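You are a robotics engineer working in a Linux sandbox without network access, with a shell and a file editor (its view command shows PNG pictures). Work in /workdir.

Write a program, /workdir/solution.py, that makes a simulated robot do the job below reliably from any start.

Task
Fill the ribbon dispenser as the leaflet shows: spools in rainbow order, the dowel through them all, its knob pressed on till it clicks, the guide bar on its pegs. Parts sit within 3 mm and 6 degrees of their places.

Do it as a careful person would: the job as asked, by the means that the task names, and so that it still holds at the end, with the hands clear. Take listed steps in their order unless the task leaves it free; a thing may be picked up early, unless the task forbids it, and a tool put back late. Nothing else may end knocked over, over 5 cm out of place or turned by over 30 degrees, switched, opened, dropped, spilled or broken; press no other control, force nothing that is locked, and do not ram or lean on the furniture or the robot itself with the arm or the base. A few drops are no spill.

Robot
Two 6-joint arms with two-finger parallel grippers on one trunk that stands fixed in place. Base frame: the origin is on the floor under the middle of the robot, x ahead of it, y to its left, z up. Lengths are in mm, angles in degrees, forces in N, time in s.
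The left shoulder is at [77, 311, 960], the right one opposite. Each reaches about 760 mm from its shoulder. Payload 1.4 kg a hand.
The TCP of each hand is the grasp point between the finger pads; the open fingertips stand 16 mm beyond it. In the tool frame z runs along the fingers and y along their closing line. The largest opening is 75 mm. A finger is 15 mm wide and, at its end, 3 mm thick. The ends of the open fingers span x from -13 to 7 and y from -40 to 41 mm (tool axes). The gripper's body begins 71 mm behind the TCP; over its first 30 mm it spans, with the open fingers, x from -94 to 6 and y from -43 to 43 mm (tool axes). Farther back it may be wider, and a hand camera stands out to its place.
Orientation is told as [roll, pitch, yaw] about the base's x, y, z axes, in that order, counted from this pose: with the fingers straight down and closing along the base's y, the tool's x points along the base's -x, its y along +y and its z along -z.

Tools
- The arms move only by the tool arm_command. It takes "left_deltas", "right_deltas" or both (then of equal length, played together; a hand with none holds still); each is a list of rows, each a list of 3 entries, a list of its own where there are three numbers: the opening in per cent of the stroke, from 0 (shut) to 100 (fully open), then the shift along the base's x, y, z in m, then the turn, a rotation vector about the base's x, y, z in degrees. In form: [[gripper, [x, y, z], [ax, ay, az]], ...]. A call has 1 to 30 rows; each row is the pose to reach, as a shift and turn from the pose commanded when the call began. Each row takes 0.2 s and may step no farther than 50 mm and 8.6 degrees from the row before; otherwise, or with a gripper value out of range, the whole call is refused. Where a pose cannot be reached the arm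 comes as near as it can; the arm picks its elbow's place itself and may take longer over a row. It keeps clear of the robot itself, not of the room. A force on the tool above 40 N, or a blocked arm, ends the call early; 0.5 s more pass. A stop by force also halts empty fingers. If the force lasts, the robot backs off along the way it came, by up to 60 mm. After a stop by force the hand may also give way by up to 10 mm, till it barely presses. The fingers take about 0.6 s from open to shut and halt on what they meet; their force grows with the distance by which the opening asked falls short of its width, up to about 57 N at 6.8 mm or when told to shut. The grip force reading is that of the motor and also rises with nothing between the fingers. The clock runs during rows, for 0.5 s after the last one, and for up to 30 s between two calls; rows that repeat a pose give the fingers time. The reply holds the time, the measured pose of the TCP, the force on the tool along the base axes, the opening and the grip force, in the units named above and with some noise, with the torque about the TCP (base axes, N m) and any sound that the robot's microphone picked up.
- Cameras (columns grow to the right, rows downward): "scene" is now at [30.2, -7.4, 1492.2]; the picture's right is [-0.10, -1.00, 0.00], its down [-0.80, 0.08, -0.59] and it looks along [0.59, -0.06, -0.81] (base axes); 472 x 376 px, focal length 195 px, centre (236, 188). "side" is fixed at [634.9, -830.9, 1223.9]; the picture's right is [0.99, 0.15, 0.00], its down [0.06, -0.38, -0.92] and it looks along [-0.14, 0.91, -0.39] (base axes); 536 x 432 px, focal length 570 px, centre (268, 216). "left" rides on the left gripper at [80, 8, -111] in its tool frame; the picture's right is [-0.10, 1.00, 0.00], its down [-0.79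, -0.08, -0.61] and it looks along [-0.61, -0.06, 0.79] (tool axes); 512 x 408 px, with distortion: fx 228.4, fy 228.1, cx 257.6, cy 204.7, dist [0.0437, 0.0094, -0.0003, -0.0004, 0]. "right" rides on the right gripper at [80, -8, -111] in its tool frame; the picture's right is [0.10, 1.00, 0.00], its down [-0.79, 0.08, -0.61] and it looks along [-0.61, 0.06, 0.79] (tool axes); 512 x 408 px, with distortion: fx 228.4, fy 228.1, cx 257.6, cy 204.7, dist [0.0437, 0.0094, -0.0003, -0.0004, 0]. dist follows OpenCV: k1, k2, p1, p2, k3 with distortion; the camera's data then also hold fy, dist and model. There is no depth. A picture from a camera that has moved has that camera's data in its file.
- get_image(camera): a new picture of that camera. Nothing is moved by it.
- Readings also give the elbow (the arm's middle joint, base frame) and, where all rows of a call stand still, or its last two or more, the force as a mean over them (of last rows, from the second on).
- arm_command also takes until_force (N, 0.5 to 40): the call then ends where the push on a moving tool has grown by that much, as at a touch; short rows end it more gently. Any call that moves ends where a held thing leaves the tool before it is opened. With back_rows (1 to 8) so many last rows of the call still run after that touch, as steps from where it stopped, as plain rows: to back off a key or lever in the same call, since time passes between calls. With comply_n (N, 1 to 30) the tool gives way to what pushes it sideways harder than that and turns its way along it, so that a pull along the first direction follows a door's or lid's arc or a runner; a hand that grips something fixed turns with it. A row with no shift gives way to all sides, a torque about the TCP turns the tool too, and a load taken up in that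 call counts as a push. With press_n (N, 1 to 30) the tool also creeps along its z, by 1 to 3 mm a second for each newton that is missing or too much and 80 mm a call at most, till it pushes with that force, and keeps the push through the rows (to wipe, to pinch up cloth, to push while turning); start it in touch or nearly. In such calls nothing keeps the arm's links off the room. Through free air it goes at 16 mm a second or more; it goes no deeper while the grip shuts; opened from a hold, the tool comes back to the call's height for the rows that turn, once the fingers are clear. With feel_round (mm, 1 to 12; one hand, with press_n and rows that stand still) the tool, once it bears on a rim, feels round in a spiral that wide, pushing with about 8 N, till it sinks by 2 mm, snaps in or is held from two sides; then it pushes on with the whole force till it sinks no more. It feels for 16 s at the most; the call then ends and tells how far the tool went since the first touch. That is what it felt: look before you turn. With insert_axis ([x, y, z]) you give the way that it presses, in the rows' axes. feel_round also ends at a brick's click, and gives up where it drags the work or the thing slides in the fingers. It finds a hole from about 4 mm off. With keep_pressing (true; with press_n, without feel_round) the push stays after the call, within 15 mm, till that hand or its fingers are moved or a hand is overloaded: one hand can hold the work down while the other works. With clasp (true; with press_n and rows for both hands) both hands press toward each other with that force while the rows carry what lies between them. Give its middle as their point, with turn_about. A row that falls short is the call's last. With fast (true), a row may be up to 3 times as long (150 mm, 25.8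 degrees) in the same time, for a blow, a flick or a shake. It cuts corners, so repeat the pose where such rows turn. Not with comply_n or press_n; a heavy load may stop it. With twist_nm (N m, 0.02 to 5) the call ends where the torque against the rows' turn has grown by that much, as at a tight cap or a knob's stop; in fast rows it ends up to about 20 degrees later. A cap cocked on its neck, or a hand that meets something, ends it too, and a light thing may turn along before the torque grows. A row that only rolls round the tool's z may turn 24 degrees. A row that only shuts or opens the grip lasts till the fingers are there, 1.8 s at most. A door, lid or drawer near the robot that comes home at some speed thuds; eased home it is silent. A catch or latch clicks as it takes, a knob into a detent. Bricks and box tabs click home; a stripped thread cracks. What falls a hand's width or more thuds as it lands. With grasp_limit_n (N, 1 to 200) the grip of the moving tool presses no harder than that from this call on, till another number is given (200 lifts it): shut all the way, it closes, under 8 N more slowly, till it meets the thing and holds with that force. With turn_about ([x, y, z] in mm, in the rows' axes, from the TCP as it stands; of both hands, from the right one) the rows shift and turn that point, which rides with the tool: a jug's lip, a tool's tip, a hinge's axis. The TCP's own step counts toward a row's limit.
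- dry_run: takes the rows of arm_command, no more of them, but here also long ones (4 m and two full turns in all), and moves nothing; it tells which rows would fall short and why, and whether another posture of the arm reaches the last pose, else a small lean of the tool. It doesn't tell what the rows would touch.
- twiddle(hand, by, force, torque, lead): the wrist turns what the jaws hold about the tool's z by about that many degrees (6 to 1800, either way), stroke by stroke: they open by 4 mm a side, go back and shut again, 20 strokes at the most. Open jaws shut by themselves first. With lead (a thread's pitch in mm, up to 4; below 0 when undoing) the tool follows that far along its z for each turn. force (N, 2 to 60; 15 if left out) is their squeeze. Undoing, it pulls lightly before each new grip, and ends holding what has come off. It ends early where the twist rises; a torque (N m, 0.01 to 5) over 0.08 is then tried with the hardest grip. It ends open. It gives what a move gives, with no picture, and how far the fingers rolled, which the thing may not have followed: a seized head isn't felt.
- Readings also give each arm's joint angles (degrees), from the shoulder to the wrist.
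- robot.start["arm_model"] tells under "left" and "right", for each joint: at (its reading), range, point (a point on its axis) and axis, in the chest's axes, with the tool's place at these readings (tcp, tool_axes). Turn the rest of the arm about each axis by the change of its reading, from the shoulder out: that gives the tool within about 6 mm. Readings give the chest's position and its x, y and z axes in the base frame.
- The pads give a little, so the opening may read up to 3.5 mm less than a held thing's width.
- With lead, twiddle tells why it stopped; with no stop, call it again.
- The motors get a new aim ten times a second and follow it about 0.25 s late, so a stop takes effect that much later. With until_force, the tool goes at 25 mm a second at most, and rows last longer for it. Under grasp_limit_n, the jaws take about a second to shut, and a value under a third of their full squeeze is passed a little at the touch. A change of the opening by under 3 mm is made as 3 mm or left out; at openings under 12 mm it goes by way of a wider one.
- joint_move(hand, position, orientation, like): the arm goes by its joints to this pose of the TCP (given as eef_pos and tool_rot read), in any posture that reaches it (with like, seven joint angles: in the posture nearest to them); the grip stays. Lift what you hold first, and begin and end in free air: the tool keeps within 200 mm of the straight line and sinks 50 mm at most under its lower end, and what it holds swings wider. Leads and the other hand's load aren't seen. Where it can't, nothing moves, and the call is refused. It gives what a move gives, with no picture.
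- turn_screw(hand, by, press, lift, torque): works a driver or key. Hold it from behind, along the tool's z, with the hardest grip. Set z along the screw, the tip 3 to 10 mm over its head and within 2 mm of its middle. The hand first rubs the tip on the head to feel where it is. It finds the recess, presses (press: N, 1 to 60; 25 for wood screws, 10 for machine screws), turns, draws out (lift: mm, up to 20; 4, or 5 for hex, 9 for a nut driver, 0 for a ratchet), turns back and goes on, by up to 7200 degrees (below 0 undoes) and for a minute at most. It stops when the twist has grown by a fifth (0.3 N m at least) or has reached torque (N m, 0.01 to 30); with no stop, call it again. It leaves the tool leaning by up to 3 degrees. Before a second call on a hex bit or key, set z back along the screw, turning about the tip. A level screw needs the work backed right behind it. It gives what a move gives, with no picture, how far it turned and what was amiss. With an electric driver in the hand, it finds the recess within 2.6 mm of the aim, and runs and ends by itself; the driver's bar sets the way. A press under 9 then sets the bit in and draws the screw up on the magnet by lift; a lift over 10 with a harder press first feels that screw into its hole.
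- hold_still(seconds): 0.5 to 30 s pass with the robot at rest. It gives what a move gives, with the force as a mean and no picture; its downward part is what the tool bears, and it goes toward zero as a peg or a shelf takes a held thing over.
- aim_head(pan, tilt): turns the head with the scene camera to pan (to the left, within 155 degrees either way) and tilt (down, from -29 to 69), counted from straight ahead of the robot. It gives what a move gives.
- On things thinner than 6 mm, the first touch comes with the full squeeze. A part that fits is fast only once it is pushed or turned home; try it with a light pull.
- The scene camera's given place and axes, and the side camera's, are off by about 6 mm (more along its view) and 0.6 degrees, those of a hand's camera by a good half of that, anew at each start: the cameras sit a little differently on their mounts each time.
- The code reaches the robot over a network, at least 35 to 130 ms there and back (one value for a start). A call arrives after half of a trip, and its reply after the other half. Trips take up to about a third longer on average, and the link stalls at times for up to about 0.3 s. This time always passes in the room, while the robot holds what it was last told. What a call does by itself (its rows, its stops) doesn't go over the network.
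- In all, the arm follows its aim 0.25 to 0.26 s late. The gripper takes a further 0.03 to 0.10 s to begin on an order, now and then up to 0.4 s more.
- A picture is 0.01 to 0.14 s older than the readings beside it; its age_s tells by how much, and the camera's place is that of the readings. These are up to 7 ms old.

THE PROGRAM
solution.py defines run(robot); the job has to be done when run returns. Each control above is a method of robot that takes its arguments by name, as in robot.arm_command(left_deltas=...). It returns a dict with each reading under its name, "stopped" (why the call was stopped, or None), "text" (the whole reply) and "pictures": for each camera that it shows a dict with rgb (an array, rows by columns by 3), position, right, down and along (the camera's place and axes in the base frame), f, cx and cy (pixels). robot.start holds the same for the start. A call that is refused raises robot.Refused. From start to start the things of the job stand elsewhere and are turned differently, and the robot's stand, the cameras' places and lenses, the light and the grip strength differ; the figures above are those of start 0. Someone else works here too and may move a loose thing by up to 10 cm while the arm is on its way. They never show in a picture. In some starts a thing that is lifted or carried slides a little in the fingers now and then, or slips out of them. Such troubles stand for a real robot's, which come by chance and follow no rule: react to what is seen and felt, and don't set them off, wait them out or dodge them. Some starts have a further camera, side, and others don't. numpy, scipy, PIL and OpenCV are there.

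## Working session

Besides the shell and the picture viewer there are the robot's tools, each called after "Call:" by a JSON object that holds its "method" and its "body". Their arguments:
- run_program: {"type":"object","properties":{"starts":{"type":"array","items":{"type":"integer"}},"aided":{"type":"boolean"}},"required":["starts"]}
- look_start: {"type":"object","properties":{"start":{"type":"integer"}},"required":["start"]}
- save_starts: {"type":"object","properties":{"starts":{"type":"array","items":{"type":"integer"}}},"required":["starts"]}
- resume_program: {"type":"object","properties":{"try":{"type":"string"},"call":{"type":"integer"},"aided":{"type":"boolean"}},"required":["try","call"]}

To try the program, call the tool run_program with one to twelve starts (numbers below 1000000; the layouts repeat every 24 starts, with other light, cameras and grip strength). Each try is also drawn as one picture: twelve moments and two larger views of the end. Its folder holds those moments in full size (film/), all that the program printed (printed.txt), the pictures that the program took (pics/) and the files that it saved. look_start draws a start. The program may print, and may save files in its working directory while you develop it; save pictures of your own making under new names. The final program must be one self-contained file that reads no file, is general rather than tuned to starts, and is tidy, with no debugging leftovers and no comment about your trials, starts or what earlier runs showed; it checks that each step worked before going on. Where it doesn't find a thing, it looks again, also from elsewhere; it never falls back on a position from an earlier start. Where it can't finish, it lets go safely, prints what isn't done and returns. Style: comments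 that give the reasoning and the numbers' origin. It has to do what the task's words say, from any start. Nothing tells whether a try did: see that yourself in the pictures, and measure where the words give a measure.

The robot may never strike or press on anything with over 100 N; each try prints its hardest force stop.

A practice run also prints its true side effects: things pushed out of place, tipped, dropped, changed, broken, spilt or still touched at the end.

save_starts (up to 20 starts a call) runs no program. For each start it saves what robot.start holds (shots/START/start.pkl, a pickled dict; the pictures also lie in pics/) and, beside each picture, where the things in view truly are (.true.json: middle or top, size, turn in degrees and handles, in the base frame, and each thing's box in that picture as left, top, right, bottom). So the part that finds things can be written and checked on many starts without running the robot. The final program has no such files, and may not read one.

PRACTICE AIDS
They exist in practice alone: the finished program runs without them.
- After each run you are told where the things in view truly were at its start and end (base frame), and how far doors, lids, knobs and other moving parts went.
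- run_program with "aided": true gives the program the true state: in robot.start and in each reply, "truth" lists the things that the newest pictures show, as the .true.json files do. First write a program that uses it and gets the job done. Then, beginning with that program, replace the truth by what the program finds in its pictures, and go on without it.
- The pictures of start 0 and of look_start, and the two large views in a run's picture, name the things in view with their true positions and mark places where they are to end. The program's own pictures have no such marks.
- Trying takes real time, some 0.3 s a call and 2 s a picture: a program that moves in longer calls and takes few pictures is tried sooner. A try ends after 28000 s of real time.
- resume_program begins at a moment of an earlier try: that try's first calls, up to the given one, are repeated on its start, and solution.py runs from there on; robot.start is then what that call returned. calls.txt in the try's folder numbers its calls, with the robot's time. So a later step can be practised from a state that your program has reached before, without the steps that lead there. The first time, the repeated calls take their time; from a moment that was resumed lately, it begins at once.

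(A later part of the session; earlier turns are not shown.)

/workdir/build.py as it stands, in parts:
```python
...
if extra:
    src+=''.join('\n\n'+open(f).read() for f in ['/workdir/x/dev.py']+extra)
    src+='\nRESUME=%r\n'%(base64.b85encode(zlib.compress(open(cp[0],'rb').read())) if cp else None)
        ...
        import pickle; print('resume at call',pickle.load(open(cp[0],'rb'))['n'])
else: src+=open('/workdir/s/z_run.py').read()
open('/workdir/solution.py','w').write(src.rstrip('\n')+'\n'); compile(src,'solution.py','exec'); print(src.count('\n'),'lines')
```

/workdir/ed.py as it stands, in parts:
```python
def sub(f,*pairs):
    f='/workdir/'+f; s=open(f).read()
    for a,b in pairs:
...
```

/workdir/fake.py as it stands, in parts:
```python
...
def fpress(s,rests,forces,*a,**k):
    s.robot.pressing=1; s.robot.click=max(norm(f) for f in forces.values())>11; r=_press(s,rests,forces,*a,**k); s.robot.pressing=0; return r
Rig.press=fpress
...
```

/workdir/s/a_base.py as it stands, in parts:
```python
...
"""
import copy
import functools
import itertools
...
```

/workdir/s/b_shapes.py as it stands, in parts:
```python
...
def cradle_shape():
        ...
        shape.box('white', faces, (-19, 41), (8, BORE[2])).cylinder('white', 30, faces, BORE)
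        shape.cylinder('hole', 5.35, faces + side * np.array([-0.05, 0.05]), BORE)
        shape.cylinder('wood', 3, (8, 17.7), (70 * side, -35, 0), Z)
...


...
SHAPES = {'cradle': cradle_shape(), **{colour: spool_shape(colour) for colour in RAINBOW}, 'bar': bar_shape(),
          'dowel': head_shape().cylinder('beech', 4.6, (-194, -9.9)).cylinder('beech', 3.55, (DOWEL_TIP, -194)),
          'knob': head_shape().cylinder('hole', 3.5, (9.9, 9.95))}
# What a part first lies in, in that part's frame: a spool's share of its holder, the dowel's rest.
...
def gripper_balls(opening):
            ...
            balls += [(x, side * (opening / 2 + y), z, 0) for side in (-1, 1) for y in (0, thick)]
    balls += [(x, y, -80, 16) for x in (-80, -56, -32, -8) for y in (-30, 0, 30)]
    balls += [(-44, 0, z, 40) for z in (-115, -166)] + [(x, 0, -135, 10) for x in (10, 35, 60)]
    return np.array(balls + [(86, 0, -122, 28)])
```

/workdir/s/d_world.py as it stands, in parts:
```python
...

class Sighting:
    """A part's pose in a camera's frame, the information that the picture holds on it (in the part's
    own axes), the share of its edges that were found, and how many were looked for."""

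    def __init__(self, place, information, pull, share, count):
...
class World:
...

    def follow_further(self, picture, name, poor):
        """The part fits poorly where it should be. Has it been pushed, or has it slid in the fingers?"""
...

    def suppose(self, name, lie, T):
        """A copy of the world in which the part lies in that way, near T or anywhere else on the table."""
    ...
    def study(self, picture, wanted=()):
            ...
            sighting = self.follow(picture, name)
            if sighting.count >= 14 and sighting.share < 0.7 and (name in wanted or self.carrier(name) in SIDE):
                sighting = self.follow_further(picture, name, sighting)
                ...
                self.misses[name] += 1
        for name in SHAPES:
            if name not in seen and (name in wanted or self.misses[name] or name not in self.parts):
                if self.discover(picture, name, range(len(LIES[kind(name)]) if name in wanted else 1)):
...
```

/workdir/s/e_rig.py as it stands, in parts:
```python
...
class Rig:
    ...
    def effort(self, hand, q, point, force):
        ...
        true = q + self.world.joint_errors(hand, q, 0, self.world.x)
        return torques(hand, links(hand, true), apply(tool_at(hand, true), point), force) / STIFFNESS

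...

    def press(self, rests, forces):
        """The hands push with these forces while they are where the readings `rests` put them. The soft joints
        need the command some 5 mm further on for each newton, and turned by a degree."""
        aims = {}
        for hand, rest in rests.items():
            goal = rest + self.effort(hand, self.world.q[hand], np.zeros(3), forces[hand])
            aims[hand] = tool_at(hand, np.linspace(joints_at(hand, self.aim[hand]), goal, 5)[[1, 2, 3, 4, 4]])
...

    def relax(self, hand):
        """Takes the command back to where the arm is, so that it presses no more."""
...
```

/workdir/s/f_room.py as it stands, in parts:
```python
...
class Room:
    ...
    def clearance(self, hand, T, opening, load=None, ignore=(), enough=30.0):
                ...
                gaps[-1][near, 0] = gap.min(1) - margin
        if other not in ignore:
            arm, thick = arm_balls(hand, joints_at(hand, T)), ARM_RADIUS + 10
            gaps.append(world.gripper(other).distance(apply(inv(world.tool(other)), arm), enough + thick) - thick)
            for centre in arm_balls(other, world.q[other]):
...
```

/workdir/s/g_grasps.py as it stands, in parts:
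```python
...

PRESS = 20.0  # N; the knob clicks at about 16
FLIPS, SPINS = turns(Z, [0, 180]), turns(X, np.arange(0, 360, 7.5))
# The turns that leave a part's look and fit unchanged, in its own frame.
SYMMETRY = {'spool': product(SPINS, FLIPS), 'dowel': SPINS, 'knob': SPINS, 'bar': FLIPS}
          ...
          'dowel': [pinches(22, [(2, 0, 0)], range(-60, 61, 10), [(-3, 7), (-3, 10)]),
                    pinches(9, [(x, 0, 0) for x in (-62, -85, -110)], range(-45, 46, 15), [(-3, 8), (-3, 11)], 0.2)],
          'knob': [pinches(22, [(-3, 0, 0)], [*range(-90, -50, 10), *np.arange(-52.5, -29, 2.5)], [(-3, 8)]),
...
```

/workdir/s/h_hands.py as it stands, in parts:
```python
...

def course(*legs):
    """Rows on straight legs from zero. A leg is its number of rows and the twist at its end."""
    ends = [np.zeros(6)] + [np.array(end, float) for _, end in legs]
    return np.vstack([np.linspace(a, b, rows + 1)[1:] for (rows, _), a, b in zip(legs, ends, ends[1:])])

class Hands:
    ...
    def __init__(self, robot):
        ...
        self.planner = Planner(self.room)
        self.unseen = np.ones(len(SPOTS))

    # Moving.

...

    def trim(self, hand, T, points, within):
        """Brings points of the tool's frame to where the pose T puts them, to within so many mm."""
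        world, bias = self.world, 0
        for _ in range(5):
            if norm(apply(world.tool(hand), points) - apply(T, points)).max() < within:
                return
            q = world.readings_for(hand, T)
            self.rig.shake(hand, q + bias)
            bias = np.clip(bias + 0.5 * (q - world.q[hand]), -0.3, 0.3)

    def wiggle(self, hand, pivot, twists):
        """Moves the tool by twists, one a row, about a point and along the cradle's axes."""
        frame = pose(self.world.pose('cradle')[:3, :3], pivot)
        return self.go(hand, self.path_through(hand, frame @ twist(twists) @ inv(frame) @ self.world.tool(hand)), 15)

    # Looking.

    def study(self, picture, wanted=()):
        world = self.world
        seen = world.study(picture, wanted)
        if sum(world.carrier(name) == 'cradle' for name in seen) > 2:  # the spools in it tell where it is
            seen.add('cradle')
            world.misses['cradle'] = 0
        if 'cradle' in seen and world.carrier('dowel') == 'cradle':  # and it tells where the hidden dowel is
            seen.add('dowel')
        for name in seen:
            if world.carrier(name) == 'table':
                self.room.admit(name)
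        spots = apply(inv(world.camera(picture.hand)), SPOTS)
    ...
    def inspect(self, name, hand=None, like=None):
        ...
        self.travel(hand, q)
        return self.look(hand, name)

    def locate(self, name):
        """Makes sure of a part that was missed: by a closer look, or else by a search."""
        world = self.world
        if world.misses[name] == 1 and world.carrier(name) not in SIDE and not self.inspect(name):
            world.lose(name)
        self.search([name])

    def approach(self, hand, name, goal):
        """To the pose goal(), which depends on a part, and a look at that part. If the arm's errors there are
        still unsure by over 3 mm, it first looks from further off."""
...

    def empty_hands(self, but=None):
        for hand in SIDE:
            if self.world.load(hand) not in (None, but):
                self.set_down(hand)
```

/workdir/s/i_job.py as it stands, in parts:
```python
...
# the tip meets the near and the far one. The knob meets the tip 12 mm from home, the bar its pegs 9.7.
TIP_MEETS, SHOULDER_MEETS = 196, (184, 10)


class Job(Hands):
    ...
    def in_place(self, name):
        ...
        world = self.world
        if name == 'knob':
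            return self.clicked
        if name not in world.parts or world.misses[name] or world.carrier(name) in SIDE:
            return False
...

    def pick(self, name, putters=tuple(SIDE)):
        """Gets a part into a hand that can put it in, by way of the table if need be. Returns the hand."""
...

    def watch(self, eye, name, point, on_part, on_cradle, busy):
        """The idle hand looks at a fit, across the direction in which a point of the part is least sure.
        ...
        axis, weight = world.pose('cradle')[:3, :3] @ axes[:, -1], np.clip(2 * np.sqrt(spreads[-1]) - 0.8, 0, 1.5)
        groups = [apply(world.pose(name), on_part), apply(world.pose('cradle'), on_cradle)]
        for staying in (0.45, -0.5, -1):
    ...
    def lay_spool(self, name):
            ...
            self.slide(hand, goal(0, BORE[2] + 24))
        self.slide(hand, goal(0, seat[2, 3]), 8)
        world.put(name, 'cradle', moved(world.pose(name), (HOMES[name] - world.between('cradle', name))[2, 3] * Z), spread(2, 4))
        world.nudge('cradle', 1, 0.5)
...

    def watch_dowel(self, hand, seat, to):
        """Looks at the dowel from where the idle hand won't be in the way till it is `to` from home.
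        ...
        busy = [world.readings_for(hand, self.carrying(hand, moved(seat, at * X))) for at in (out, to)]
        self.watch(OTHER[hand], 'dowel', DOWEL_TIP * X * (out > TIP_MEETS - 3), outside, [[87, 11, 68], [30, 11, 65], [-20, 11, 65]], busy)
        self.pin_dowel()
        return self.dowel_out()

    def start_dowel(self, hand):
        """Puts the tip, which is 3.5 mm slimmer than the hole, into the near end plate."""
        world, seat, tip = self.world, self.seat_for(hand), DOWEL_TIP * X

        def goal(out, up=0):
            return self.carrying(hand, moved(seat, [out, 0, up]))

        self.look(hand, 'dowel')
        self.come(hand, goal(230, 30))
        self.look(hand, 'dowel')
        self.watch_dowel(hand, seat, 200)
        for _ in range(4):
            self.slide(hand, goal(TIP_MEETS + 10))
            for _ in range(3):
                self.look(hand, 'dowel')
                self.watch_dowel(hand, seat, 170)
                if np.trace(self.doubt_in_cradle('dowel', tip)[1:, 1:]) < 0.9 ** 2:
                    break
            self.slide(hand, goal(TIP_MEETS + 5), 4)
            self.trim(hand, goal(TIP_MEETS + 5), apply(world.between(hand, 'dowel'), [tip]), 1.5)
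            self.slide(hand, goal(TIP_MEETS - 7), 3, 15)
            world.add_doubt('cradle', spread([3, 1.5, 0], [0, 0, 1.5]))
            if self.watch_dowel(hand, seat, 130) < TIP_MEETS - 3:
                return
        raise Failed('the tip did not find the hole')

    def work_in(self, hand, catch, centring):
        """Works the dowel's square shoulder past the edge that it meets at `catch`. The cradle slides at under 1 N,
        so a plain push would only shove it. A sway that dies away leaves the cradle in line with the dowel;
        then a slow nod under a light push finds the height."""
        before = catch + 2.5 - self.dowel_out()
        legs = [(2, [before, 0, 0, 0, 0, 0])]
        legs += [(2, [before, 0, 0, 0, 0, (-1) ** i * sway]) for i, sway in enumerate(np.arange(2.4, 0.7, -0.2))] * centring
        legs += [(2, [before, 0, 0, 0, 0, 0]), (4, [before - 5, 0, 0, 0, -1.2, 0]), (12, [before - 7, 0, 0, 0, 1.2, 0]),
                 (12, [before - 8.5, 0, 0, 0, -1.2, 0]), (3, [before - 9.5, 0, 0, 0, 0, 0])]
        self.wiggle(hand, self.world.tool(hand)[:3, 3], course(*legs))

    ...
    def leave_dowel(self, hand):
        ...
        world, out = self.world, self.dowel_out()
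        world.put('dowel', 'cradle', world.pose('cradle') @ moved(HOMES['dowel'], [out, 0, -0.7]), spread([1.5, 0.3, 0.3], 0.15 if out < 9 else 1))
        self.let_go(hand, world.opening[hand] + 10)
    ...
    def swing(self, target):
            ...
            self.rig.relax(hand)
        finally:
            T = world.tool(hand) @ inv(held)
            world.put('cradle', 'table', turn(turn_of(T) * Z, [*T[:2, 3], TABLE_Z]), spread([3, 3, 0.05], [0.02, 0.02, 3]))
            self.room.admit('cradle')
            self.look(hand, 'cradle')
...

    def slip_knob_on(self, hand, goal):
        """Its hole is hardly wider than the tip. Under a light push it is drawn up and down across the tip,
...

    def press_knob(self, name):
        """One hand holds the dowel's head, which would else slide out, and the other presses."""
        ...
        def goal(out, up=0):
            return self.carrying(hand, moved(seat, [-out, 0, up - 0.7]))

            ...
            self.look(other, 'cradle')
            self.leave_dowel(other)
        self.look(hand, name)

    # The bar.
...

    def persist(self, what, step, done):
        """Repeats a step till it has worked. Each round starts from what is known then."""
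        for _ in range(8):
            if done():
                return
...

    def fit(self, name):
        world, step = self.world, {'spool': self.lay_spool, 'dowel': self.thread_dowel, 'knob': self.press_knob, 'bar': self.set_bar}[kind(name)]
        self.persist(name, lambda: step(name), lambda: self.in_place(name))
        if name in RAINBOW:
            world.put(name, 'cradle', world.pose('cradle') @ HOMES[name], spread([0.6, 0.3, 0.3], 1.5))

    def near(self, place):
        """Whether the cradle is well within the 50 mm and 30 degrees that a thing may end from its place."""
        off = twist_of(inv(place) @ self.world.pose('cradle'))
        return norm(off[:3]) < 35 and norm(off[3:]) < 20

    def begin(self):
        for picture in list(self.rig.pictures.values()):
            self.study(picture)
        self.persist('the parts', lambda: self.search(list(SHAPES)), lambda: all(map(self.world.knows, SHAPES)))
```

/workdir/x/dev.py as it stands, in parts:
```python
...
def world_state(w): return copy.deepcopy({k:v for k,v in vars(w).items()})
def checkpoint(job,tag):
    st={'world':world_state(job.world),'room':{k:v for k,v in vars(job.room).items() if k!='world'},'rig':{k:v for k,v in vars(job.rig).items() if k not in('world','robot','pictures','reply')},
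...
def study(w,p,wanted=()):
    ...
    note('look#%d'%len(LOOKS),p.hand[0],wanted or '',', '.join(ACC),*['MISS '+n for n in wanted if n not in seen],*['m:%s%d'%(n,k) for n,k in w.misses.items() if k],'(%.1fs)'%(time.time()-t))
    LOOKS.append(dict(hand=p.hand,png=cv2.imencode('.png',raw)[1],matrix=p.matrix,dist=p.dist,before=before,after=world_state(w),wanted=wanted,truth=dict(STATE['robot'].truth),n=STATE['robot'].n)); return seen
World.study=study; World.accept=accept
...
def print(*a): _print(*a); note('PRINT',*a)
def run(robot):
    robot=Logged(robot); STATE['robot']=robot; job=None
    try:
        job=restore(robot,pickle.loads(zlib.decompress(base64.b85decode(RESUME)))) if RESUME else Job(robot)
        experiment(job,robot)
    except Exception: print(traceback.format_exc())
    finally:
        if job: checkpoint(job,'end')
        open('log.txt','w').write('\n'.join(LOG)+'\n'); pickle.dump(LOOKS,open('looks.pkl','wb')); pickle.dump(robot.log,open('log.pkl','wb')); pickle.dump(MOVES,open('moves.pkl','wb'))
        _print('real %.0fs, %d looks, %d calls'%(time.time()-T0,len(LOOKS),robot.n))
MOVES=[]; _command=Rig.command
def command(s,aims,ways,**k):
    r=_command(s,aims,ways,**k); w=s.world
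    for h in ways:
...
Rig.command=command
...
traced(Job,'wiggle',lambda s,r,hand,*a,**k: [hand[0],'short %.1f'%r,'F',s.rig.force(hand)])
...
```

```bash
cd /workdir; export OMP_NUM_THREADS=1; cat > mkcp.py <<'E'
"""mkcp.py RUN LOOK : a checkpoint at a logged look -> /tmp/cp.pkl"""
from v import *
d=glob.glob(f'runs/{sys.argv[1]}*/')[0]; L=looks(sys.argv[1])[int(sys.argv[2])]; n=L['n']; st=pickle.load(open(d+'cp_end.pkl','rb'))
st['world']=L['after']; st['n']=n
if 'rig' in L: st['rig'].update(L['rig']); st['job'].update(L['job'])
else:
    for m in pickle.load(open(d+'moves.pkl','rb')):
        if m['n']<=n: st['rig']['aim'][m['hand']]=tool_at(m['hand'],m['cmd'])
    for k,f,kw,r in pickle.load(open(d+'log.pkl','rb')):
        for h in SIDE:
            if k<=n and h+'_deltas' in kw: st['rig']['grip'][h]=kw[h+'_deltas'][-1][0]*0.75
    st['rig']['adrift']=dict.fromkeys(SIDE,0)
pickle.dump(st,open('/tmp/cp.pkl','wb')); print(n,st['rig']['grip'])
E
python3 mkcp.py 014_start18 155
python3 - <<'E'
import sys; sys.path.insert(0,'/workdir')
from ed import *
sub('x/dev.py',("truth=dict(STATE['robot'].truth),n=STATE['robot'].n))","truth=dict(STATE['robot'].truth),n=STATE['robot'].n,**job_state()))"),
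("def checkpoint(job,tag):","def job_state():\n    job=STATE.get('job')\n    return copy.deepcopy({'rig':{k:getattr(job.rig,k) for k in('aim','adrift','grip')},'job':{k:v for k,v in vars(job).items() if k not in('world','rig','room','planner')}}) if job else {}\ndef checkpoint(job,tag):"),
("        experiment(job,robot)","        STATE['job']=job; experiment(job,robot)"))
E
cat > x/push.py <<'E'
def experiment(job,robot):
    w,rig=job.world,job.rig; axis=w.pose('cradle')[:3,0]; sign={'left':1,'right':-1}
    def ramp(tag,calls,pause=0,**extra):
        rests=dict(w.q); q0=dict(w.q); _print('---',tag)
        for forces in calls:
            aims={h:tool_at(h,np.array([rests[h]+rig.effort(h,q0[h],np.zeros(3),sign[h]*f*axis) for f in forces])) for h in SIDE}
            t=robot.clock; rig.heard=''; st=rig.command(aims,{})
            _print('F',np.round(forces,0).astype(int).tolist(),'dt %.1f'%(robot.clock-t),*['%s read %.1f mv %.1f'%(h[0],norm(rig.force(h)),norm((tool_at(h,w.q[h])-tool_at(h,q0[h]))[:3,3])) for h in SIDE],rig.heard,(st or '')[:70])
            if st: return
            if pause: time.sleep(pause)
    def up(a,b,n,rep=1): return list(np.linspace(a,b,n+1)[1:])+[b]*rep
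    ramp('pauses',[up(a,a+2.5,4) for a in np.arange(0,17,2.5)]+[up(17.5,0,6)],3)
    time.sleep(5)
    ramp('one quick',[up(0,20,6)+up(20,0,6,0)])
    time.sleep(5)
    ramp('one slow',[up(0,22,18,3)+up(22,0,8,0)])
    time.sleep(5)
    ramp('quick and stay',[up(0,8,3),up(8,16,3),up(16,0,6)])
    time.sleep(5)
    ramp('slow and stay',[up(0,20,28),up(20,0,8)])
    time.sleep(5)
    ramp('no repeat',[up(a,a+2.5,4,0) for a in np.arange(0,20,2.5)]+[up(20,0,6)])
    for h in SIDE: job.look(h)
E
python3 build.py x/push.py /tmp/cp.pkl
```

```text
472 {'left': 0.0, 'right': 0.0}
resume at call 472
2325 lines
```

Call:
{"method": "resume_program", "body": {"try": "014_start18", "call": 472, "aided": true}}

```text
start 18: the program ran to its end; ended at 1143 s after 16 calls; force stops 0; side effects: rd base is still touched; rd rod is still touched; rd knob is still touched; picture: runs/015_start18/film.png
truly, at the start (base frame, mm): dispenser cradle middle [427.0, 458.0, 773.0], turned -26.0 degrees; red satin spool middle [617.0, 260.0, 774.0], turned -135.0 degrees; orange satin spool middle [109.0, 551.0, 774.0], turned -90.0 degrees; yellow satin spool middle [217.0, 551.0, 774.0], turned 90.0 degrees; green satin spool middle [580.0, 299.0, 774.0], turned 44.0 degrees; blue satin spool middle [163.0, 551.0, 774.0], turned -90.0 degrees; purple satin spool middle [655.0, 222.0, 774.0], turned 44.0 degrees; spool dowel middle [669.0, 424.0, 759.0], turned -7.0 degrees; guide bar middle [261.0, 438.0, 750.0], turned -7.0 degrees; end knob middle [327.0, 576.0, 750.0], turned -27.0 degrees; spool holder middle [163.0, 551.0, 749.0], turned 0.0 degrees; spool holder middle [617.0, 260.0, 749.0], turned -46.0 degrees
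truly, at the end (base frame, mm): dispenser cradle middle [357.0, 453.0, 773.0], turned -64.0 degrees; red satin spool middle [335.0, 522.0, 777.0], turned -154.0 degrees; orange satin spool middle [348.0, 496.0, 777.0], turned 26.0 degrees; yellow satin spool middle [360.0, 471.0, 777.0], turned -154.0 degrees; green satin spool middle [372.0, 446.0, 777.0], turned -154.0 degrees; blue satin spool middle [385.0, 421.0, 777.0], turned -154.0 degrees; purple satin spool middle [398.0, 395.0, 777.0], turned -154.0 degrees; spool dowel middle [369.0, 454.0, 776.0], turned 26.0 degrees; guide bar middle [493.0, 493.0, 750.0], turned -34.0 degrees; end knob middle [322.0, 550.0, 777.0], turned 26.0 degrees; spool holder middle [163.0, 549.0, 749.0], turned 0.0 degrees; spool holder middle [617.0, 260.0, 749.0], turned -46.0 degrees; dowel rest middle [671.0, 421.0, 751.0], turned -34.0 degrees; ribbon dispenser leaflet middle [606.0, 715.0, 873.0], turned -37.0 degrees
--- pauses
F [1, 1, 2, 2, 2] dt 1072.0 l read 2.2 mv 4.5 r read 4.2 mv 5.5  
F [3, 4, 4, 5, 5] dt 4.6 l read 3.5 mv 5.1 r read 3.2 mv 7.1  
F [6, 6, 7, 8, 8] dt 4.5 l read 6.6 mv 5.5 r read 8.9 mv 8.8  
F [8, 9, 9, 10, 10] dt 4.6 l read 8.0 mv 6.0 r read 7.2 mv 10.3  
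F [11, 11, 12, 12, 12] dt 5.0 l read 3.9 mv 2.7 r read 1.6 mv 5.7  stopped in row 5 (right hand): the arm was blocked; the commanded pose
--- one quick
F [3, 7, 10, 13, 17, 20, 20, 17, 13, 10, 7, 3, 0] dt 8.3 l read 2.0 mv 1.1 r read 2.3 mv 1.3 snap 
--- one slow
F [1, 2, 4, 5, 6, 7, 9, 10, 11, 12, 13, 15, 16, 17, 18, 20, 21, 22, 22, 22, 22, 19, 16, 14, 11, 8, 6, 3, 0] dt 11.5 l read 2.4 mv 0.4 r read 1.0 mv 1.1  
--- quick and stay
F [3, 5, 8, 8] dt 6.4 l read 7.1 mv 1.7 r read 8.1 mv 5.2  
F [11, 13, 16, 16] dt 1.8 l read 5.3 mv 1.9 r read 0.8 mv 2.5  stopped in row 4 (right hand): the arm was blocked (hand on something 
--- slow and stay
F [1, 1, 2, 3, 4, 4, 5, 6, 6, 7, 8, 9, 9, 10, 11, 11, 12, 13, 14, 14, 15, 16, 16, 17, 18, 19, 19, 20, 20] dt 11.9 l read 3.7 mv 3.3 r read 7.2 mv 4.0  stopped in row 29 (right hand): the arm was blocked (hand on something
--- no repeat
F [1, 1, 2, 2] dt 6.4 l read 2.9 mv 0.8 r read 3.2 mv 0.7  
F [3, 4, 4, 5] dt 1.3 l read 5.0 mv 1.2 r read 6.1 mv 2.1  
F [6, 6, 7, 8] dt 1.4 l read 7.9 mv 1.6 r read 7.1 mv 3.5  
F [8, 9, 9, 10] dt 2.0 l read 4.5 mv 1.4 r read 2.6 mv 2.2  stopped in row 4 (right hand): the arm was blocked (hand on something 
real 1513s, 2 looks, 488 calls
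```

```bash
cd /workdir; export OMP_NUM_THREADS=1; cp -r s old/s_014; cat > /tmp/e.py <<'E'
from ed import *
sub('s/b_shapes.py',
("shape.cylinder('hole', 5.35,","shape.cylinder('hole', 5.5,"),
("cylinder('beech', 4.6, (-194, -9.9)).cylinder('beech', 3.55, (DOWEL_TIP, -194))","cylinder('beech', 5, (-194, -9.9)).cylinder('beech', 4, (DOWEL_TIP, -194))"),
("cylinder('hole', 3.5, (9.9, 9.95))","cylinder('hole', 4, (9.9, 9.95))"),
("    balls += [(x, y, -80, 16) for x in (-80, -56, -32, -8) for y in (-30, 0, 30)]\n",
 "    balls += [(x, y, -80, 16) for x in (-80, -56, -32, -8) for y in (-30, 0, 30)]\n    balls += itertools.product((-93, 5), (-42, 42), (-72, -100), [5])  # the body's corners, with room for a degree or two\n"))
sub('s/g_grasps.py',("pinches(9, [","pinches(10, ["))
sub('s/f_room.py',
("""        if other not in ignore:
            arm, thick = arm_balls(hand, joints_at(hand, T)), ARM_RADIUS + 10
""","""        # Where an arm reaches across, its elbow comes down to the edge of the platform.
        arm, thick = arm_balls(hand, joints_at(hand, T)), ARM_RADIUS + 10
        gaps.append(PLATFORM.distance(arm, enough + thick + 10) - thick - 10)
        if other not in ignore:
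"""))
between('s/e_rig.py',"    def press(self","    def relax",'''    def press(self, rests, forces):
        """The hands push with these forces, one a row, while they are where the readings `rests` put them. The soft
        joints need the command some 5 mm further on for each newton, and turned by a degree."""
        return self.command({hand: tool_at(hand, rest + self.effort(hand, rest, 0 * Z, forces[hand])) for hand, rest in rests.items()}, {})

''')
sub('s/e_rig.py',("apply(tool_at(hand, true), point), force) / STIFFNESS","apply(tool_at(hand, true), point), force[..., None, :]) / STIFFNESS"))
sub('s/d_world.py',
("""class Sighting:
    \"\"\"A part's pose in a camera's frame, the information that the picture holds on it (in the part's
    own axes), the share of its edges that were found, and how many were looked for.\"\"\"
""","""def fewest(name):
    \"\"\"The least number of edge points that counts as a sight of a part; a knob between the fingers shows few.\"\"\"
    return 10 if name == 'knob' else 14


class Sighting:
    \"\"\"A part's pose in a camera's frame, the information that the picture holds on it (in the part's
    own axes), the share of its edges that were found, and how many were looked for.\"\"\"
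"""))
between('s/d_world.py',"    def follow_further","    def suppose",'''    def follow_further(self, picture, name, poor, by=0):
        """The part fits poorly where it should be. Has it been pushed, has it slid in the fingers, or is it
        so far further along its length?"""
        world, (carrier, place) = self.fork(), self.parts[name]
        world.parts[name] = carrier, place @ shift(by * X)
        world.nudge(name, *((3, 2) if by else (6, 8)))
        sighting = world.follow(picture, name)
        if sighting.count < fewest(name) or sighting.share <= max(poor.share + 0.12, 0.5):
            return poor
        self.P, self.parts = world.P, world.parts
        return sighting

''')
between('s/d_world.py',"            if sighting.count >= 14 and sighting.share < 0.7","        for name in SHAPES:\n            if name not in seen",'''            if sighting.count >= fewest(name) and sighting.share < 0.7 and (name in wanted or self.carrier(name) in SIDE):
                sighting = self.follow_further(picture, name, sighting)
            for by in (-28, 28):  # the bar's labels repeat, so its fit may be off by one of them
                if name == 'bar' and self.carrier(name) == 'table' and sighting.count >= 50 and sighting.share < 0.85:
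                    sighting = self.follow_further(picture, name, sighting, by)
            if sighting.count >= fewest(name) and sighting.share > 0.5:
                self.accept(hand, name, sighting)
                self.misses[name] = 0
                seen.add(name)
            elif sighting.count >= 25 and sighting.share < 0.35 and self.carrier(name) == 'table':
                self.misses[name] += 1
''')
sub('s/h_hands.py',
('''def course(*legs):
    """Rows on straight legs from zero. A leg is its number of rows and the twist at its end."""
    ends = [np.zeros(6)] + [np.array(end, float) for _, end in legs]
''','''def course(start, legs):
    """Rows on straight legs. A leg is its number of rows and the values at its end."""
    ends = [np.array(end, float) for _, end in [(0, start), *legs]]
'''))
between('s/h_hands.py',"    def trim(self","    # Looking.",'''    def trim(self, hand, T, points, within):
        """Brings points of the tool's frame to where the pose T puts them, to within so many mm.
        Where a shake makes it worse, the hand touches something."""
        world, bias, before = self.world, 0, np.inf
        for _ in range(5):
            off = norm(apply(world.tool(hand), points) - apply(T, points)).max()
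            if off < within or off > max(before, 2 * within):
                return
            q = world.readings_for(hand, T)
            self.rig.shake(hand, q + bias)
            bias, before = np.clip(bias + 0.5 * (q - world.q[hand]), -0.3, 0.3), off

    def wiggle(self, hand, pivot, twists):
        """Moves the tool by twists, one a row, about a point and along the cradle's axes."""
        frame = pose(self.world.pose('cradle')[:3, :3], pivot)
        self.go(hand, self.path_through(hand, frame @ twist(twists) @ inv(frame) @ self.world.tool(hand)), 15)

    def rub(self, hand, touching, point, push, stroke, asides):
        """Draws a point of the load to and fro over a hole under a light push, each stroke so many mm aside.
        At the tool's pose `touching` it would just enter; the push and the stroke are in the cradle's axes."""
        world, axes, side = self.world, self.world.pose('cradle')[:3, :3], unit(np.cross(push, stroke))
        ends = [end * (-1) ** i * stroke + aside * side for i, aside in enumerate(asides) for end in (-1, 1)]
        offsets = course((world.tool(hand) - touching)[:3, 3] @ axes, [*zip([4, *[7, 1] * len(asides)], ends), (3, 0 * X)])
        path = self.path_through(hand, moved(touching, offsets @ axes.T))
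        pushes = np.outer(np.minimum(np.arange(len(path)) / 4, 1), axes @ push)
        self.go(hand, path + self.rig.effort(hand, path, apply(world.between(hand, world.load(hand)), point), pushes), 25)

''')
sub('s/i_job.py',
("# The turns","# The turns") if 0 else ("TIP_MEETS, SHOULDER_MEETS = 196, (184, 10)\n","TIP_MEETS, SHOULDER_MEETS = 196, (184, 10)\nSINK = 0.5  # the dowel's play in the end plates' holes\n"))
between('s/i_job.py',"    def watch(self","        groups = [",'''    def least_sure(self, name, point):
        """The direction across the dowel's line, in the cradle's axes, along which a part's point is least sure."""
        return np.r_[0, np.linalg.eigh(self.doubt_in_cradle(name, point)[1:, 1:])[1][:, -1]]

    def watch(self, eye, name, point, on_part, on_cradle, busy, anew=False):
        """The idle hand looks at a fit, across the direction in which a point of the part is least sure, or
        anew, across its last line of sight. It stays where it is if that will do, and goes elsewhere if the
        picture tells nothing."""
        world = self.world
        spreads, axes = np.linalg.eigh(self.doubt_in_cradle(name, point))
        axis, weight = axes[:, -1], np.clip(2 * np.sqrt(spreads[-1]) - 0.8, 0, 1.5)
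        if anew:
            axis, weight = unit((apply(inv(world.pose('cradle')), world.camera(eye)[:3, 3]) - BORE) * [0, 1, 1]), 2.5
        axis = world.pose('cradle')[:3, :3] @ axis
''')
between('s/i_job.py',"        self.slide(hand, goal(0, seat[2, 3]), 8)\n","        world.put(name, 'cradle', moved(world.pose(name), (HOMES",'''        # Held up more than 13 mm short, it rides on a divider. Lower down it is in its slot, wedged by a
        # degree or two of tilt, and drops home when it is let go.
        for stroke in (5, 8, 0):
            self.slide(hand, goal(0, seat[2, 3]), 8, 30)
            height = world.between('cradle', name)[2, 3]
            if height < BORE[2] + 13:
                break
            if not stroke:
                raise Failed(f'the {name} spool did not go down into its slot')
            self.rub(hand, goal(0, height), 0 * X, -0.5 * Z, stroke * X, (0, 0))
''')
sub('s/i_job.py',
("    def watch_dowel(self, hand, seat, to):","    def watch_dowel(self, hand, seat, to, anew=False):"),
("""        self.watch(OTHER[hand], 'dowel', DOWEL_TIP * X * (out > TIP_MEETS - 3), outside, [[87, 11, 68], [30, 11, 65], [-20, 11, 65]], busy)
""","""        tops = [[87, 11, 68], [30, 11, 65], [-20, 11, 65]]
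        self.watch(OTHER[hand], 'dowel', DOWEL_TIP * X * (out > TIP_MEETS - 3), outside, tops, busy, anew)
"""),
("course(*legs))","course(np.zeros(6), legs))"),
("[out, 0, -0.7])","[out, 0, -SINK])"),("[-out, 0, up - 0.7]","[-out, 0, up - SINK]"))
between('s/i_job.py',"    def start_dowel","    def work_in",'''    def start_dowel(self, hand):
        """Puts the tip into the near end plate, where it has 1.5 mm of play all round. If a plain poke misses,
        the fit is looked at from elsewhere, and the tip feels for the hole with less than slides the cradle."""
        world, seat, tip = self.world, self.seat_for(hand), DOWEL_TIP * X

        def goal(out, up=0):
            return self.carrying(hand, moved(seat, [out, 0, up]))

        self.look(hand, 'dowel')
        self.come(hand, goal(230, 30))
        self.look(hand, 'dowel')
        self.watch_dowel(hand, seat, 200)
        for tried in range(4):
            self.slide(hand, goal(TIP_MEETS + 10), 12, 12)
            for looks in range(3):
                self.look(hand, 'dowel')
                self.watch_dowel(hand, seat, 170, tried > 0 and looks == 0)
                if np.trace(self.doubt_in_cradle('dowel', tip)[1:, 1:]) < 0.9 ** 2:
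                    break
            self.slide(hand, goal(TIP_MEETS + 5), 4)
            if tried:
                stroke = apply(turn(90 * (tried - 1) * X), 7 * self.least_sure('dowel', tip))
                self.rub(hand, goal(TIP_MEETS), tip, -0.5 * X, stroke, (0, 1.8, -1.8))
            else:
                self.trim(hand, goal(TIP_MEETS + 5), apply(world.between(hand, 'dowel'), [tip]), 1.5)
            self.slide(hand, goal(TIP_MEETS - 7), 3, 15)
            world.add_doubt('cradle', spread([3, 1.5, 0], [0, 0, 1.5]))
            if self.watch_dowel(hand, seat, 130) < TIP_MEETS - 3:
                return
            world.add_doubt('dowel', spread(0.5, 1))
        raise Failed('the tip did not find the hole')

''')
between('s/i_job.py',"    def slip_knob_on","    def press_knob",'''    def squeeze(self, hand, force, rest=0.0):
        """Both hands push toward each other and ease off again. That takes one call, since an arm that still
        presses hard at a call's end counts as blocked. Tells whether the knob has clicked."""
        world, rig = self.world, self.rig
        rows = int(force / 2) + 2
        forces = np.outer(course(rest, [(rows, force), (2, force), (rows // 2 + 1, rest), (1, rest)]), world.pose('cradle')[:3, 0])
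        rig.heard = ''
        rig.press(dict(world.q), {hand: forces, OTHER[hand]: -forces})
        self.clicked |= 'snap' in rig.heard or 'click' in rig.heard
        return self.clicked

    def slip_knob_on(self, hand, goal):
        """Its hole is hardly wider than the tip, so it has to feel for it. Once on the tip it slides to within
        2 mm of home under 3 N, and off the tip it stays 12 mm out."""
        world = self.world
        for tried in range(4):
            self.slide(hand, goal(17), 4, 15)
            self.look(hand, 'knob', 'cradle')
            self.pin_dowel()
            stroke = apply(turn(90 * tried * X), (5 + tried) * self.least_sure('knob', 10 * X))
            for asides in ((0, 0.9, -0.9), (1.8, 2.7, -0.4), (-1.8, -2.7, 0.4)):
                self.rub(hand, goal(12), 10 * X, 0.8 * X, stroke, asides)
                if self.squeeze(hand, 3, 0.5) or self.knob_out() < 7:
                    return
            world.add_doubt('cradle', spread([3, 1.5, 0], [0, 0, 1.5]))
            world.nudge('knob', 1, 2)
        raise Failed('the knob did not find the tip')

''')
between('s/i_job.py',"        try:\n            self.look(hand, name)\n            self.slide(hand, goal(16), 4)","        finally:\n            world.nudge('cradle', 2, 1)",'''        try:
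            self.look(hand, name)
            self.slip_knob_on(hand, goal)
            for force in (PRESS, 1.25 * PRESS, 1.5 * PRESS):
                if self.clicked or self.squeeze(hand, force):
                    break
            if not self.clicked and self.knob_out() > 4:
                raise Failed('the knob does not go home')
            world.put(name, 'cradle', world.pose('cradle') @ HOMES[name], spread(1.5, 2))
            self.let_go(hand, 32)
''')
sub('s/i_job.py',("""        finally:
            world.nudge('cradle', 2, 1)
""","""        finally:
            self.withdraw(hand)
            world.nudge('cradle', 2, 1)
"""),
("""        if name == 'knob':
            return self.clicked
""","""        if name == 'knob':
            return world.carrier(name) == 'cradle'
"""))
sub('s/g_grasps.py',("PRESS = 20.0  # N; the knob clicks at about 16","PRESS = 20.0  # N; the knob clicks at 15 to 17"))
sub('x/dev.py',("traced(Rig,'press',lambda s,r,rests,forces: ['%s F %.1f read %.1f off %.0f'%(h[0],norm(f),norm(s.force(h)),norm((s.aim[h]-tool_at(h,s.world.q[h]))[:3,3])) for h,f in forces.items()]+","traced(Rig,'press',lambda s,r,rests,forces: ['%s F %.1f mv %s'%(h[0],norm(f).max(),((tool_at(h,s.world.q[h])-tool_at(h,rests[h]))[:3,3]@s.world.pose('cradle')[:3,:3]).round(1)) for h,f in forces.items()]+"),
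("traced(Job,'wiggle',lambda s,r,hand,*a,**k: [hand[0],'short %.1f'%r,'F',s.rig.force(hand)])",
"""def loadstate(s,hand):
    w=s.world; n=w.load(hand); D=w.between('cradle',n); t=STATE['robot'].truth; out=[n,'at',(apply(D,DOWEL_TIP*X*(n=='dowel'))-HOMES[n][:3,3]+206*X*(n=='dowel')).round(1)]
    if n in t and 'cradle' in t:
        C=turn(t['cradle']['yaw']*Z,[*t['cradle']['centre'][:2],740]); out+=['TRUE',(apply(inv(C),t[n]['centre'])-HOMES[n][:3,3]+(98*X if n=='dowel' else 0)).round(1)]
    return out
traced(Job,'wiggle',lambda s,r,hand,*a,**k: [hand[0],*loadstate(s,hand)])
traced(Job,'rub',lambda s,r,hand,T,p,push,stroke,asides: [hand[0],'stroke',stroke.round(1),asides,*loadstate(s,hand)])"""))
sub('fake.py',("max(norm(f) for f in forces.values())>11","max(norm(f).max() for f in forces.values())>11"))
E
python3 - < /tmp/e.py; sed -n 1,60p plan.py
```

```text
from core import *
L=pickle.load(open('layouts.pkl','rb')); ims=[]
COL={'red':(0,0,255),'orange':(0,140,255),'yellow':(0,220,220),'green':(0,180,0),'blue':(255,80,0),'purple':(200,0,160),'cradle':(0,0,0),'bar':(200,120,255),'knob':(160,160,0),'dowel':(120,120,0)}
def px(p): return np.c_[(900-p[...,1])*0.3,(850-p[...,0])*0.3].astype(np.int32)
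for s in range(24):
    w,room=layout_world(s); im=np.full((270,465,3),255,np.uint8)
    for h in SIDE:
        c=px(FOOT[h][None])[0]; cv2.circle(im,tuple(c),int(740*.3),(200,200,200),1); cv2.circle(im,tuple(c),3,(0,0,0),-1)
    for n,(sh,T) in w.scene().items():
        if n in SIDE: continue
        cv2.polylines(im,[cv2.convexHull(px(apply(T,sh.corners)))],True,COL.get(n,(150,150,150)),1)
    for n,t in L[s].items():
        if n not in SHAPES:
            b=np.array([[-1,-1,0],[1,-1,0],[1,1,0],[-1,1,0]])*t['size']/2; cv2.polylines(im,[px(apply(turn(t['yaw']*Z,t['centre']),b))],True,(80,80,200),1)
    C=w.pose('cradle'); cv2.line(im,*map(tuple,px(apply(C,[[92,11,0],[310,11,0]]))),(0,200,0),1)
    hd=apply(C,HOMES['dowel'][:3,3])
    cv2.putText(im,'%d c(%d,%d) yaw%d head R%d L%d'%(s,*C[:2,3],np.degrees(np.arctan2(C[1,0],C[0,0])),norm(hd-FOOT['right']),norm(hd-FOOT['left'])),(3,12),0,0.45,(0,0,0),1); im[-1]=0; im[:,-1]=0; ims.append(im)
cv2.imwrite('pics/g.png',np.vstack([np.hstack(ims[i:i+4]) for i in range(0,24,4)]))
```

```bash
cd /workdir; export OMP_NUM_THREADS=1; cat > /tmp/e.py <<'E'
from ed import *
sub('s/h_hands.py',("    return np.vstack([np.linspace(a, b, rows + 1)[1:]","    return np.concatenate([np.linspace(a, b, rows + 1)[1:]"),
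("        self.unseen = np.ones(len(SPOTS))\n","        self.unseen = np.ones(len(SPOTS))\n        self.seen = set()  # the parts that the last picture showed\n"),
("        seen = world.study(picture, wanted)\n","        self.seen = seen = world.study(picture, wanted)\n"))
between('s/h_hands.py',"    def empty_hands",None,'''    def lower(self, hand):
        """Where no good place for the load is found, it is let go on whatever lies below it."""
        world, name = self.world, self.world.load(hand)
        if not self.engagement(hand):
            height = apply(world.pose(name), SHAPES[name].corners)[:, 2].min() - TABLE_Z
            with contextlib.suppress(Failed):
                self.slide(hand, moved(world.tool(hand), -height * Z), 8)
        world.lose(name)
        self.let_go(hand, world.opening[hand] + 8)

''')
sub('s/a_base.py',("import copy\n","import contextlib\nimport copy\n"))
sub('s/d_world.py',("            if name not in seen and (name in wanted or self.misses[name] or name not in self.parts):","            if name not in seen and self.carrier(name) not in SIDE and (name in wanted or self.misses[name] or name not in self.parts):"))
sub('s/i_job.py',("    def pick(self",'''    def empty_hands(self, but=None):
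        """A dowel that is well into the cradle is left there."""
        for hand in SIDE:
            if self.world.load(hand) not in (None, but):
                (self.leave_dowel if self.world.load(hand) == 'dowel' and self.engagement(hand) > 120 else self.set_down)(hand)

    def pick(self'''),
("""            self.leave_dowel(other)
        self.look(hand, name)
""","""            self.leave_dowel(other)
"""))
between('s/i_job.py',"    def fit(self, name)",None,'''    def fit(self, name):
        def step():
            self.locate(name)
            if not self.in_place(name):
                {'spool': self.lay_spool, 'dowel': self.thread_dowel, 'knob': self.press_knob, 'bar': self.set_bar}[kind(name)](name)

        self.persist(name, step, lambda: self.in_place(name))
        if name in RAINBOW:
            self.world.put(name, 'cradle', self.world.pose('cradle') @ HOMES[name], spread([0.6, 0.3, 0.3], 1.5))

    def review(self, names):
        """Looks at the parts till each has been seen or missed."""
        while names:
            if not self.inspect(names[len(names) // 2]):
                self.world.misses[names[len(names) // 2]] = 1
            names = [name for name in names if name not in self.seen and not self.world.misses[name]]

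    def near(self, place):
        """Whether the cradle is well within the 50 mm and 30 degrees that a thing may end from its place."""
        off = twist_of(inv(place) @ self.world.pose('cradle'))
        return norm(off[:3]) < 35 and norm(off[3:]) < 20

    def begin(self):
        for picture in list(self.rig.pictures.values()):
            self.study(picture)
        self.persist('the parts', lambda: self.search(list(SHAPES)), lambda: all(map(self.world.knows, SHAPES)))

    def fill(self):
        """The dowel will lock the spools in, so they are looked over once more when all six are laid."""
        for name in RAINBOW:
            self.fit(name)
        with contextlib.suppress(Failed):
            self.review(RAINBOW)
        for name in RAINBOW:
            self.fit(name)

    def close(self):
        stood = self.world.pose('cradle')
        self.fit('dowel')
        self.fit('knob')
        try:
            self.persist('moving the cradle back', lambda: self.swing(stood), lambda: self.near(stood), 3)
        except Failed as why:
            print(why)
        self.fit('bar')

    def retire(self):
        """Puts down what is still held and takes both hands away."""
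        for _ in range(2):
            with contextlib.suppress(Failed):
                self.empty_hands()
        for hand in SIDE:
            with contextlib.suppress(Failed):
                if self.world.load(hand):
                    self.lower(hand)
        for hand in [*SIDE] * 2:
            with contextlib.suppress(Failed):
                self.park(hand)

    def report(self):
        undone = [name for name in STEPS if not self.in_place(name)]
        if 'knob' not in undone and not self.clicked:
            undone.append('knob (it is on, but no click was heard)')
        print('Not done: ' + ', '.join(undone) if undone else 'The dispenser is filled.')
''')
sub('s/i_job.py',("    def persist(self, what, step, done):","    def persist(self, what, step, done, rounds=8):"),("        for _ in range(8):\n            if done():","        for _ in range(rounds):\n            if done():"))
open('s/z_run.py','w').write('''

def run(robot):
    job = Job(robot)
    try:
        job.begin()
        job.fill()
        job.close()
    except Failed as why:
        print(why)
    finally:
        job.retire()
    job.report()
''')
open('x/all3.py','w').write('''def experiment(job,robot):
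    w=job.world; _fit=job.fit
    def fit(name):
        was=job.in_place(name); _fit(name)
        if not was and name not in RAINBOW: del job.fit; checkpoint(job,name); job.fit=fit; print(name,np.round(job.off_home(name),1))
    try:
        if not RESUME: job.begin()
        if w.carrier('dowel')=='table' and not os.environ.get('DONE'): job.fill(); checkpoint(job,'spools')
        Job.fit=lambda s,n,f=Job.fit: (f(s,n),n not in RAINBOW and (checkpoint(s,n),print(n,np.round(s.off_home(n),1))))
        job.close()
    except Failed as why: print(why)
    finally: job.retire()
    job.report()
'''.replace('''; _fit=job.fit
    def fit(name):
        was=job.in_place(name); _fit(name)
        if not was and name not in RAINBOW: del job.fit; checkpoint(job,name); job.fit=fit; print(name,np.round(job.off_home(name),1))''','').replace('''        Job.fit=lambda s,n,f=Job.fit: (f(s,n),n not in RAINBOW and (checkpoint(s,n),print(n,np.round(s.off_home(n),1))))
''','')+'''_fit=Job.fit
def fit(s,n):
    was=s.in_place(n); _fit(s,n)
    if not was and n not in RAINBOW: checkpoint(s,n); print(n,np.round(s.off_home(n),1),'at %.0fs'%STATE['robot'].clock)
Job.fit=fit
''')
E
python3 - < /tmp/e.py; cat x/all3.py; (DONE=7 T=250 timeout 560 python3 fake.py 2,4,6,7 x/all3.py > /tmp/a.txt 2>&1 &  DONE=7 T=250 timeout 560 python3 fake.py 16,17,18,23 x/all3.py > /tmp/b.txt 2>&1; wait); cat /tmp/a.txt /tmp/b.txt | cut -c1-200
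```

```text
def experiment(job,robot):
    w=job.world
    try:
        if not RESUME: job.begin()
        if w.carrier('dowel')=='table' and not os.environ.get('DONE'): job.fill(); checkpoint(job,'spools')
        job.close()
    except Failed as why: print(why)
    finally: job.retire()
    job.report()
_fit=Job.fit
def fit(s,n):
    was=s.in_place(n); _fit(s,n)
    if not was and n not in RAINBOW: checkpoint(s,n); print(n,np.round(s.off_home(n),1),'at %.0fs'%STATE['robot'].clock)
Job.fit=fit
--- layout 2
knob: the knob did not find the tip
knob: the knob did not find the tip
knob: the knob did not find the tip
knob: the knob did not find the tip
knob: the knob did not find the tip
knob: the knob did not find the tip
knob: the knob did not find the tip
knob: the knob did not find the tip
knob: given up
Not done: knob, bar
sim 1469s real 74s calls 558
--- layout 4
knob: the knob did not find the tip
knob: the knob did not find the tip
knob: the knob did not find the tip
knob: the knob did not find the tip
knob: the knob did not find the tip
knob: the knob did not find the tip
knob: the knob did not find the tip
knob: the knob did not find the tip
knob: given up
Not done: knob, bar
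sim 1454s real 67s calls 556
--- layout 6
knob: the knob did not find the tip
knob: the knob did not find the tip
knob: the knob did not find the tip
knob: the knob did not find the tip
knob: the knob did not find the tip
knob: the knob did not find the tip
knob: the knob did not find the tip
knob: the knob did not find the tip
knob: given up
Not done: knob, bar
sim 1427s real 68s calls 540
--- layout 7
knob: the knob did not find the tip
knob: the knob did not find the tip
knob: the knob did not find the tip
knob: the knob did not find the tip
knob: the knob did not find the tip
knob: the knob did not find the tip
knob: the knob did not find the tip
knob: the knob did not find the tip
knob: given up
Not done: knob, bar
sim 1402s real 67s calls 525
--- layout 16
knob: the knob did not find the tip
knob: the knob did not find the tip
knob: the knob did not find the tip
knob: the knob did not find the tip
knob: the knob did not find the tip
knob: the knob did not find the tip
knob: the knob did not find the tip
knob: the knob did not find the tip
knob: given up
Not done: knob, bar
sim 1459s real 84s calls 556
--- layout 17
knob: the knob did not find the tip
knob: the knob did not find the tip
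knob: the knob did not find the tip
knob: the knob did not find the tip
knob: the knob did not find the tip
knob: the knob did not find the tip
knob: the knob did not find the tip
knob: the knob did not find the tip
knob: given up
Not done: knob, bar
sim 1456s real 66s calls 554
--- layout 18
knob: the knob did not find the tip
knob: the knob did not find the tip
knob: the knob did not find the tip
knob: the knob did not find the tip
knob: the knob did not find the tip
knob: the knob did not find the tip
knob: the knob did not find the tip
knob: the knob did not find the tip
knob: given up
Not done: knob, bar
sim 1474s real 76s calls 557
--- layout 23
knob: the knob did not find the tip
knob: the knob did not find the tip
knob: the knob did not find the tip
knob: the knob did not find the tip
knob: the knob did not find the tip
knob: the knob did not find the tip
knob: the knob did not find the tip
knob: the knob did not find the tip
knob: given up
Not done: knob, bar
sim 1453s real 68s calls 555
```

```bash
cd /workdir; export OMP_NUM_THREADS=1; sed -i 's/forces.values())>11/forces.values())>2.5/' fake.py; (DONE=7 T=250 timeout 560 python3 fake.py 2,4,6,7,0,1,3,5,8,9,10,11 x/all3.py > /tmp/a.txt 2>&1 &  DONE=7 T=250 timeout 560 python3 fake.py 16,17,18,23,12,13,14,15,19,20,21,22 x/all3.py > /tmp/b.txt 2>&1; wait); cat /tmp/a.txt /tmp/b.txt | tr '\n' ' ' | sed 's/--- /\n/g; s/The dispenser is filled./OK/g' | cut -c1-260
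```

```text
layout 2 knob [0. 0.] at 141s bar [2. 0.] at 226s OK sim 234s real 25s calls 111 
layout 4 knob [0. 0.] at 124s bar [2. 0.] at 201s OK sim 211s real 31s calls 108 
layout 6 knob [0. 0.] at 99s bar [2. 0.] at 175s OK sim 183s real 29s calls 91 
layout 7 knob [0. 0.] at 70s bar [2. 0.] at 119s OK sim 126s real 16s calls 59 
layout 0 knob [0. 0.] at 68s bar [2. 0.] at 120s OK sim 127s real 14s calls 61 
layout 1 knob [0. 0.] at 69s bar [2. 0.] at 118s OK sim 125s real 14s calls 60 
layout 3 knob [0. 0.] at 71s bar [2. 0.] at 121s OK sim 130s real 14s calls 62 
layout 5 knob [0. 0.] at 71s bar [2. 0.] at 118s OK sim 125s real 13s calls 60 
layout 8 knob [0. 0.] at 67s bar [2. 0.] at 116s OK sim 126s real 14s calls 61 
layout 9 knob [0. 0.] at 70s bar [2. 0.] at 112s OK sim 119s real 13s calls 59 
layout 10 knob [0. 0.] at 71s bar [2. 0.] at 116s OK sim 126s real 13s calls 61 
layout 11 knob [0. 0.] at 68s bar [2. 0.] at 124s OK sim 133s real 12s calls 63 
layout 16 knob [0. 0.] at 127s bar [2. 0.] at 206s OK sim 216s real 33s calls 108 
layout 17 knob [0. 0.] at 125s bar [2. 0.] at 203s OK sim 213s real 33s calls 107 
layout 18 knob [0. 0.] at 143s bar [2. 0.] at 229s OK sim 248s real 42s calls 112 
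layout 23 knob [0. 0.] at 124s bar [2. 0.] at 200s OK sim 207s real 28s calls 106 
layout 12 knob [0. 0.] at 70s bar [2. 0.] at 122s OK sim 131s real 14s calls 63 
layout 13 knob [0. 0.] at 67s bar [2. 0.] at 114s OK sim 122s real 14s calls 60 
layout 14 knob [0. 0.] at 70s bar [2. 0.] at 111s OK sim 119s real 14s calls 59 
layout 15 knob [0. 0.] at 94s bar [2. 0.] at 140s OK sim 149s real 23s calls 75 
layout 19 knob [0. 0.] at 68s bar [2. 0.] at 117s OK sim 125s real 12s calls 61 
layout 20 knob [0. 0.] at 69s bar [2. 0.] at 115s OK sim 122s real 11s calls 60 
layout 21 knob [0. 0.] at 67s bar [2. 0.] at 114s OK sim 121s real 11s calls 60 
layout 22 knob [0. 0.] at 69s bar [2. 0.] at 117s OK sim 126s real 9s calls 61 
```

```bash
cd /workdir; python3 build.py x/all3.py
```

```text
2419 lines
```

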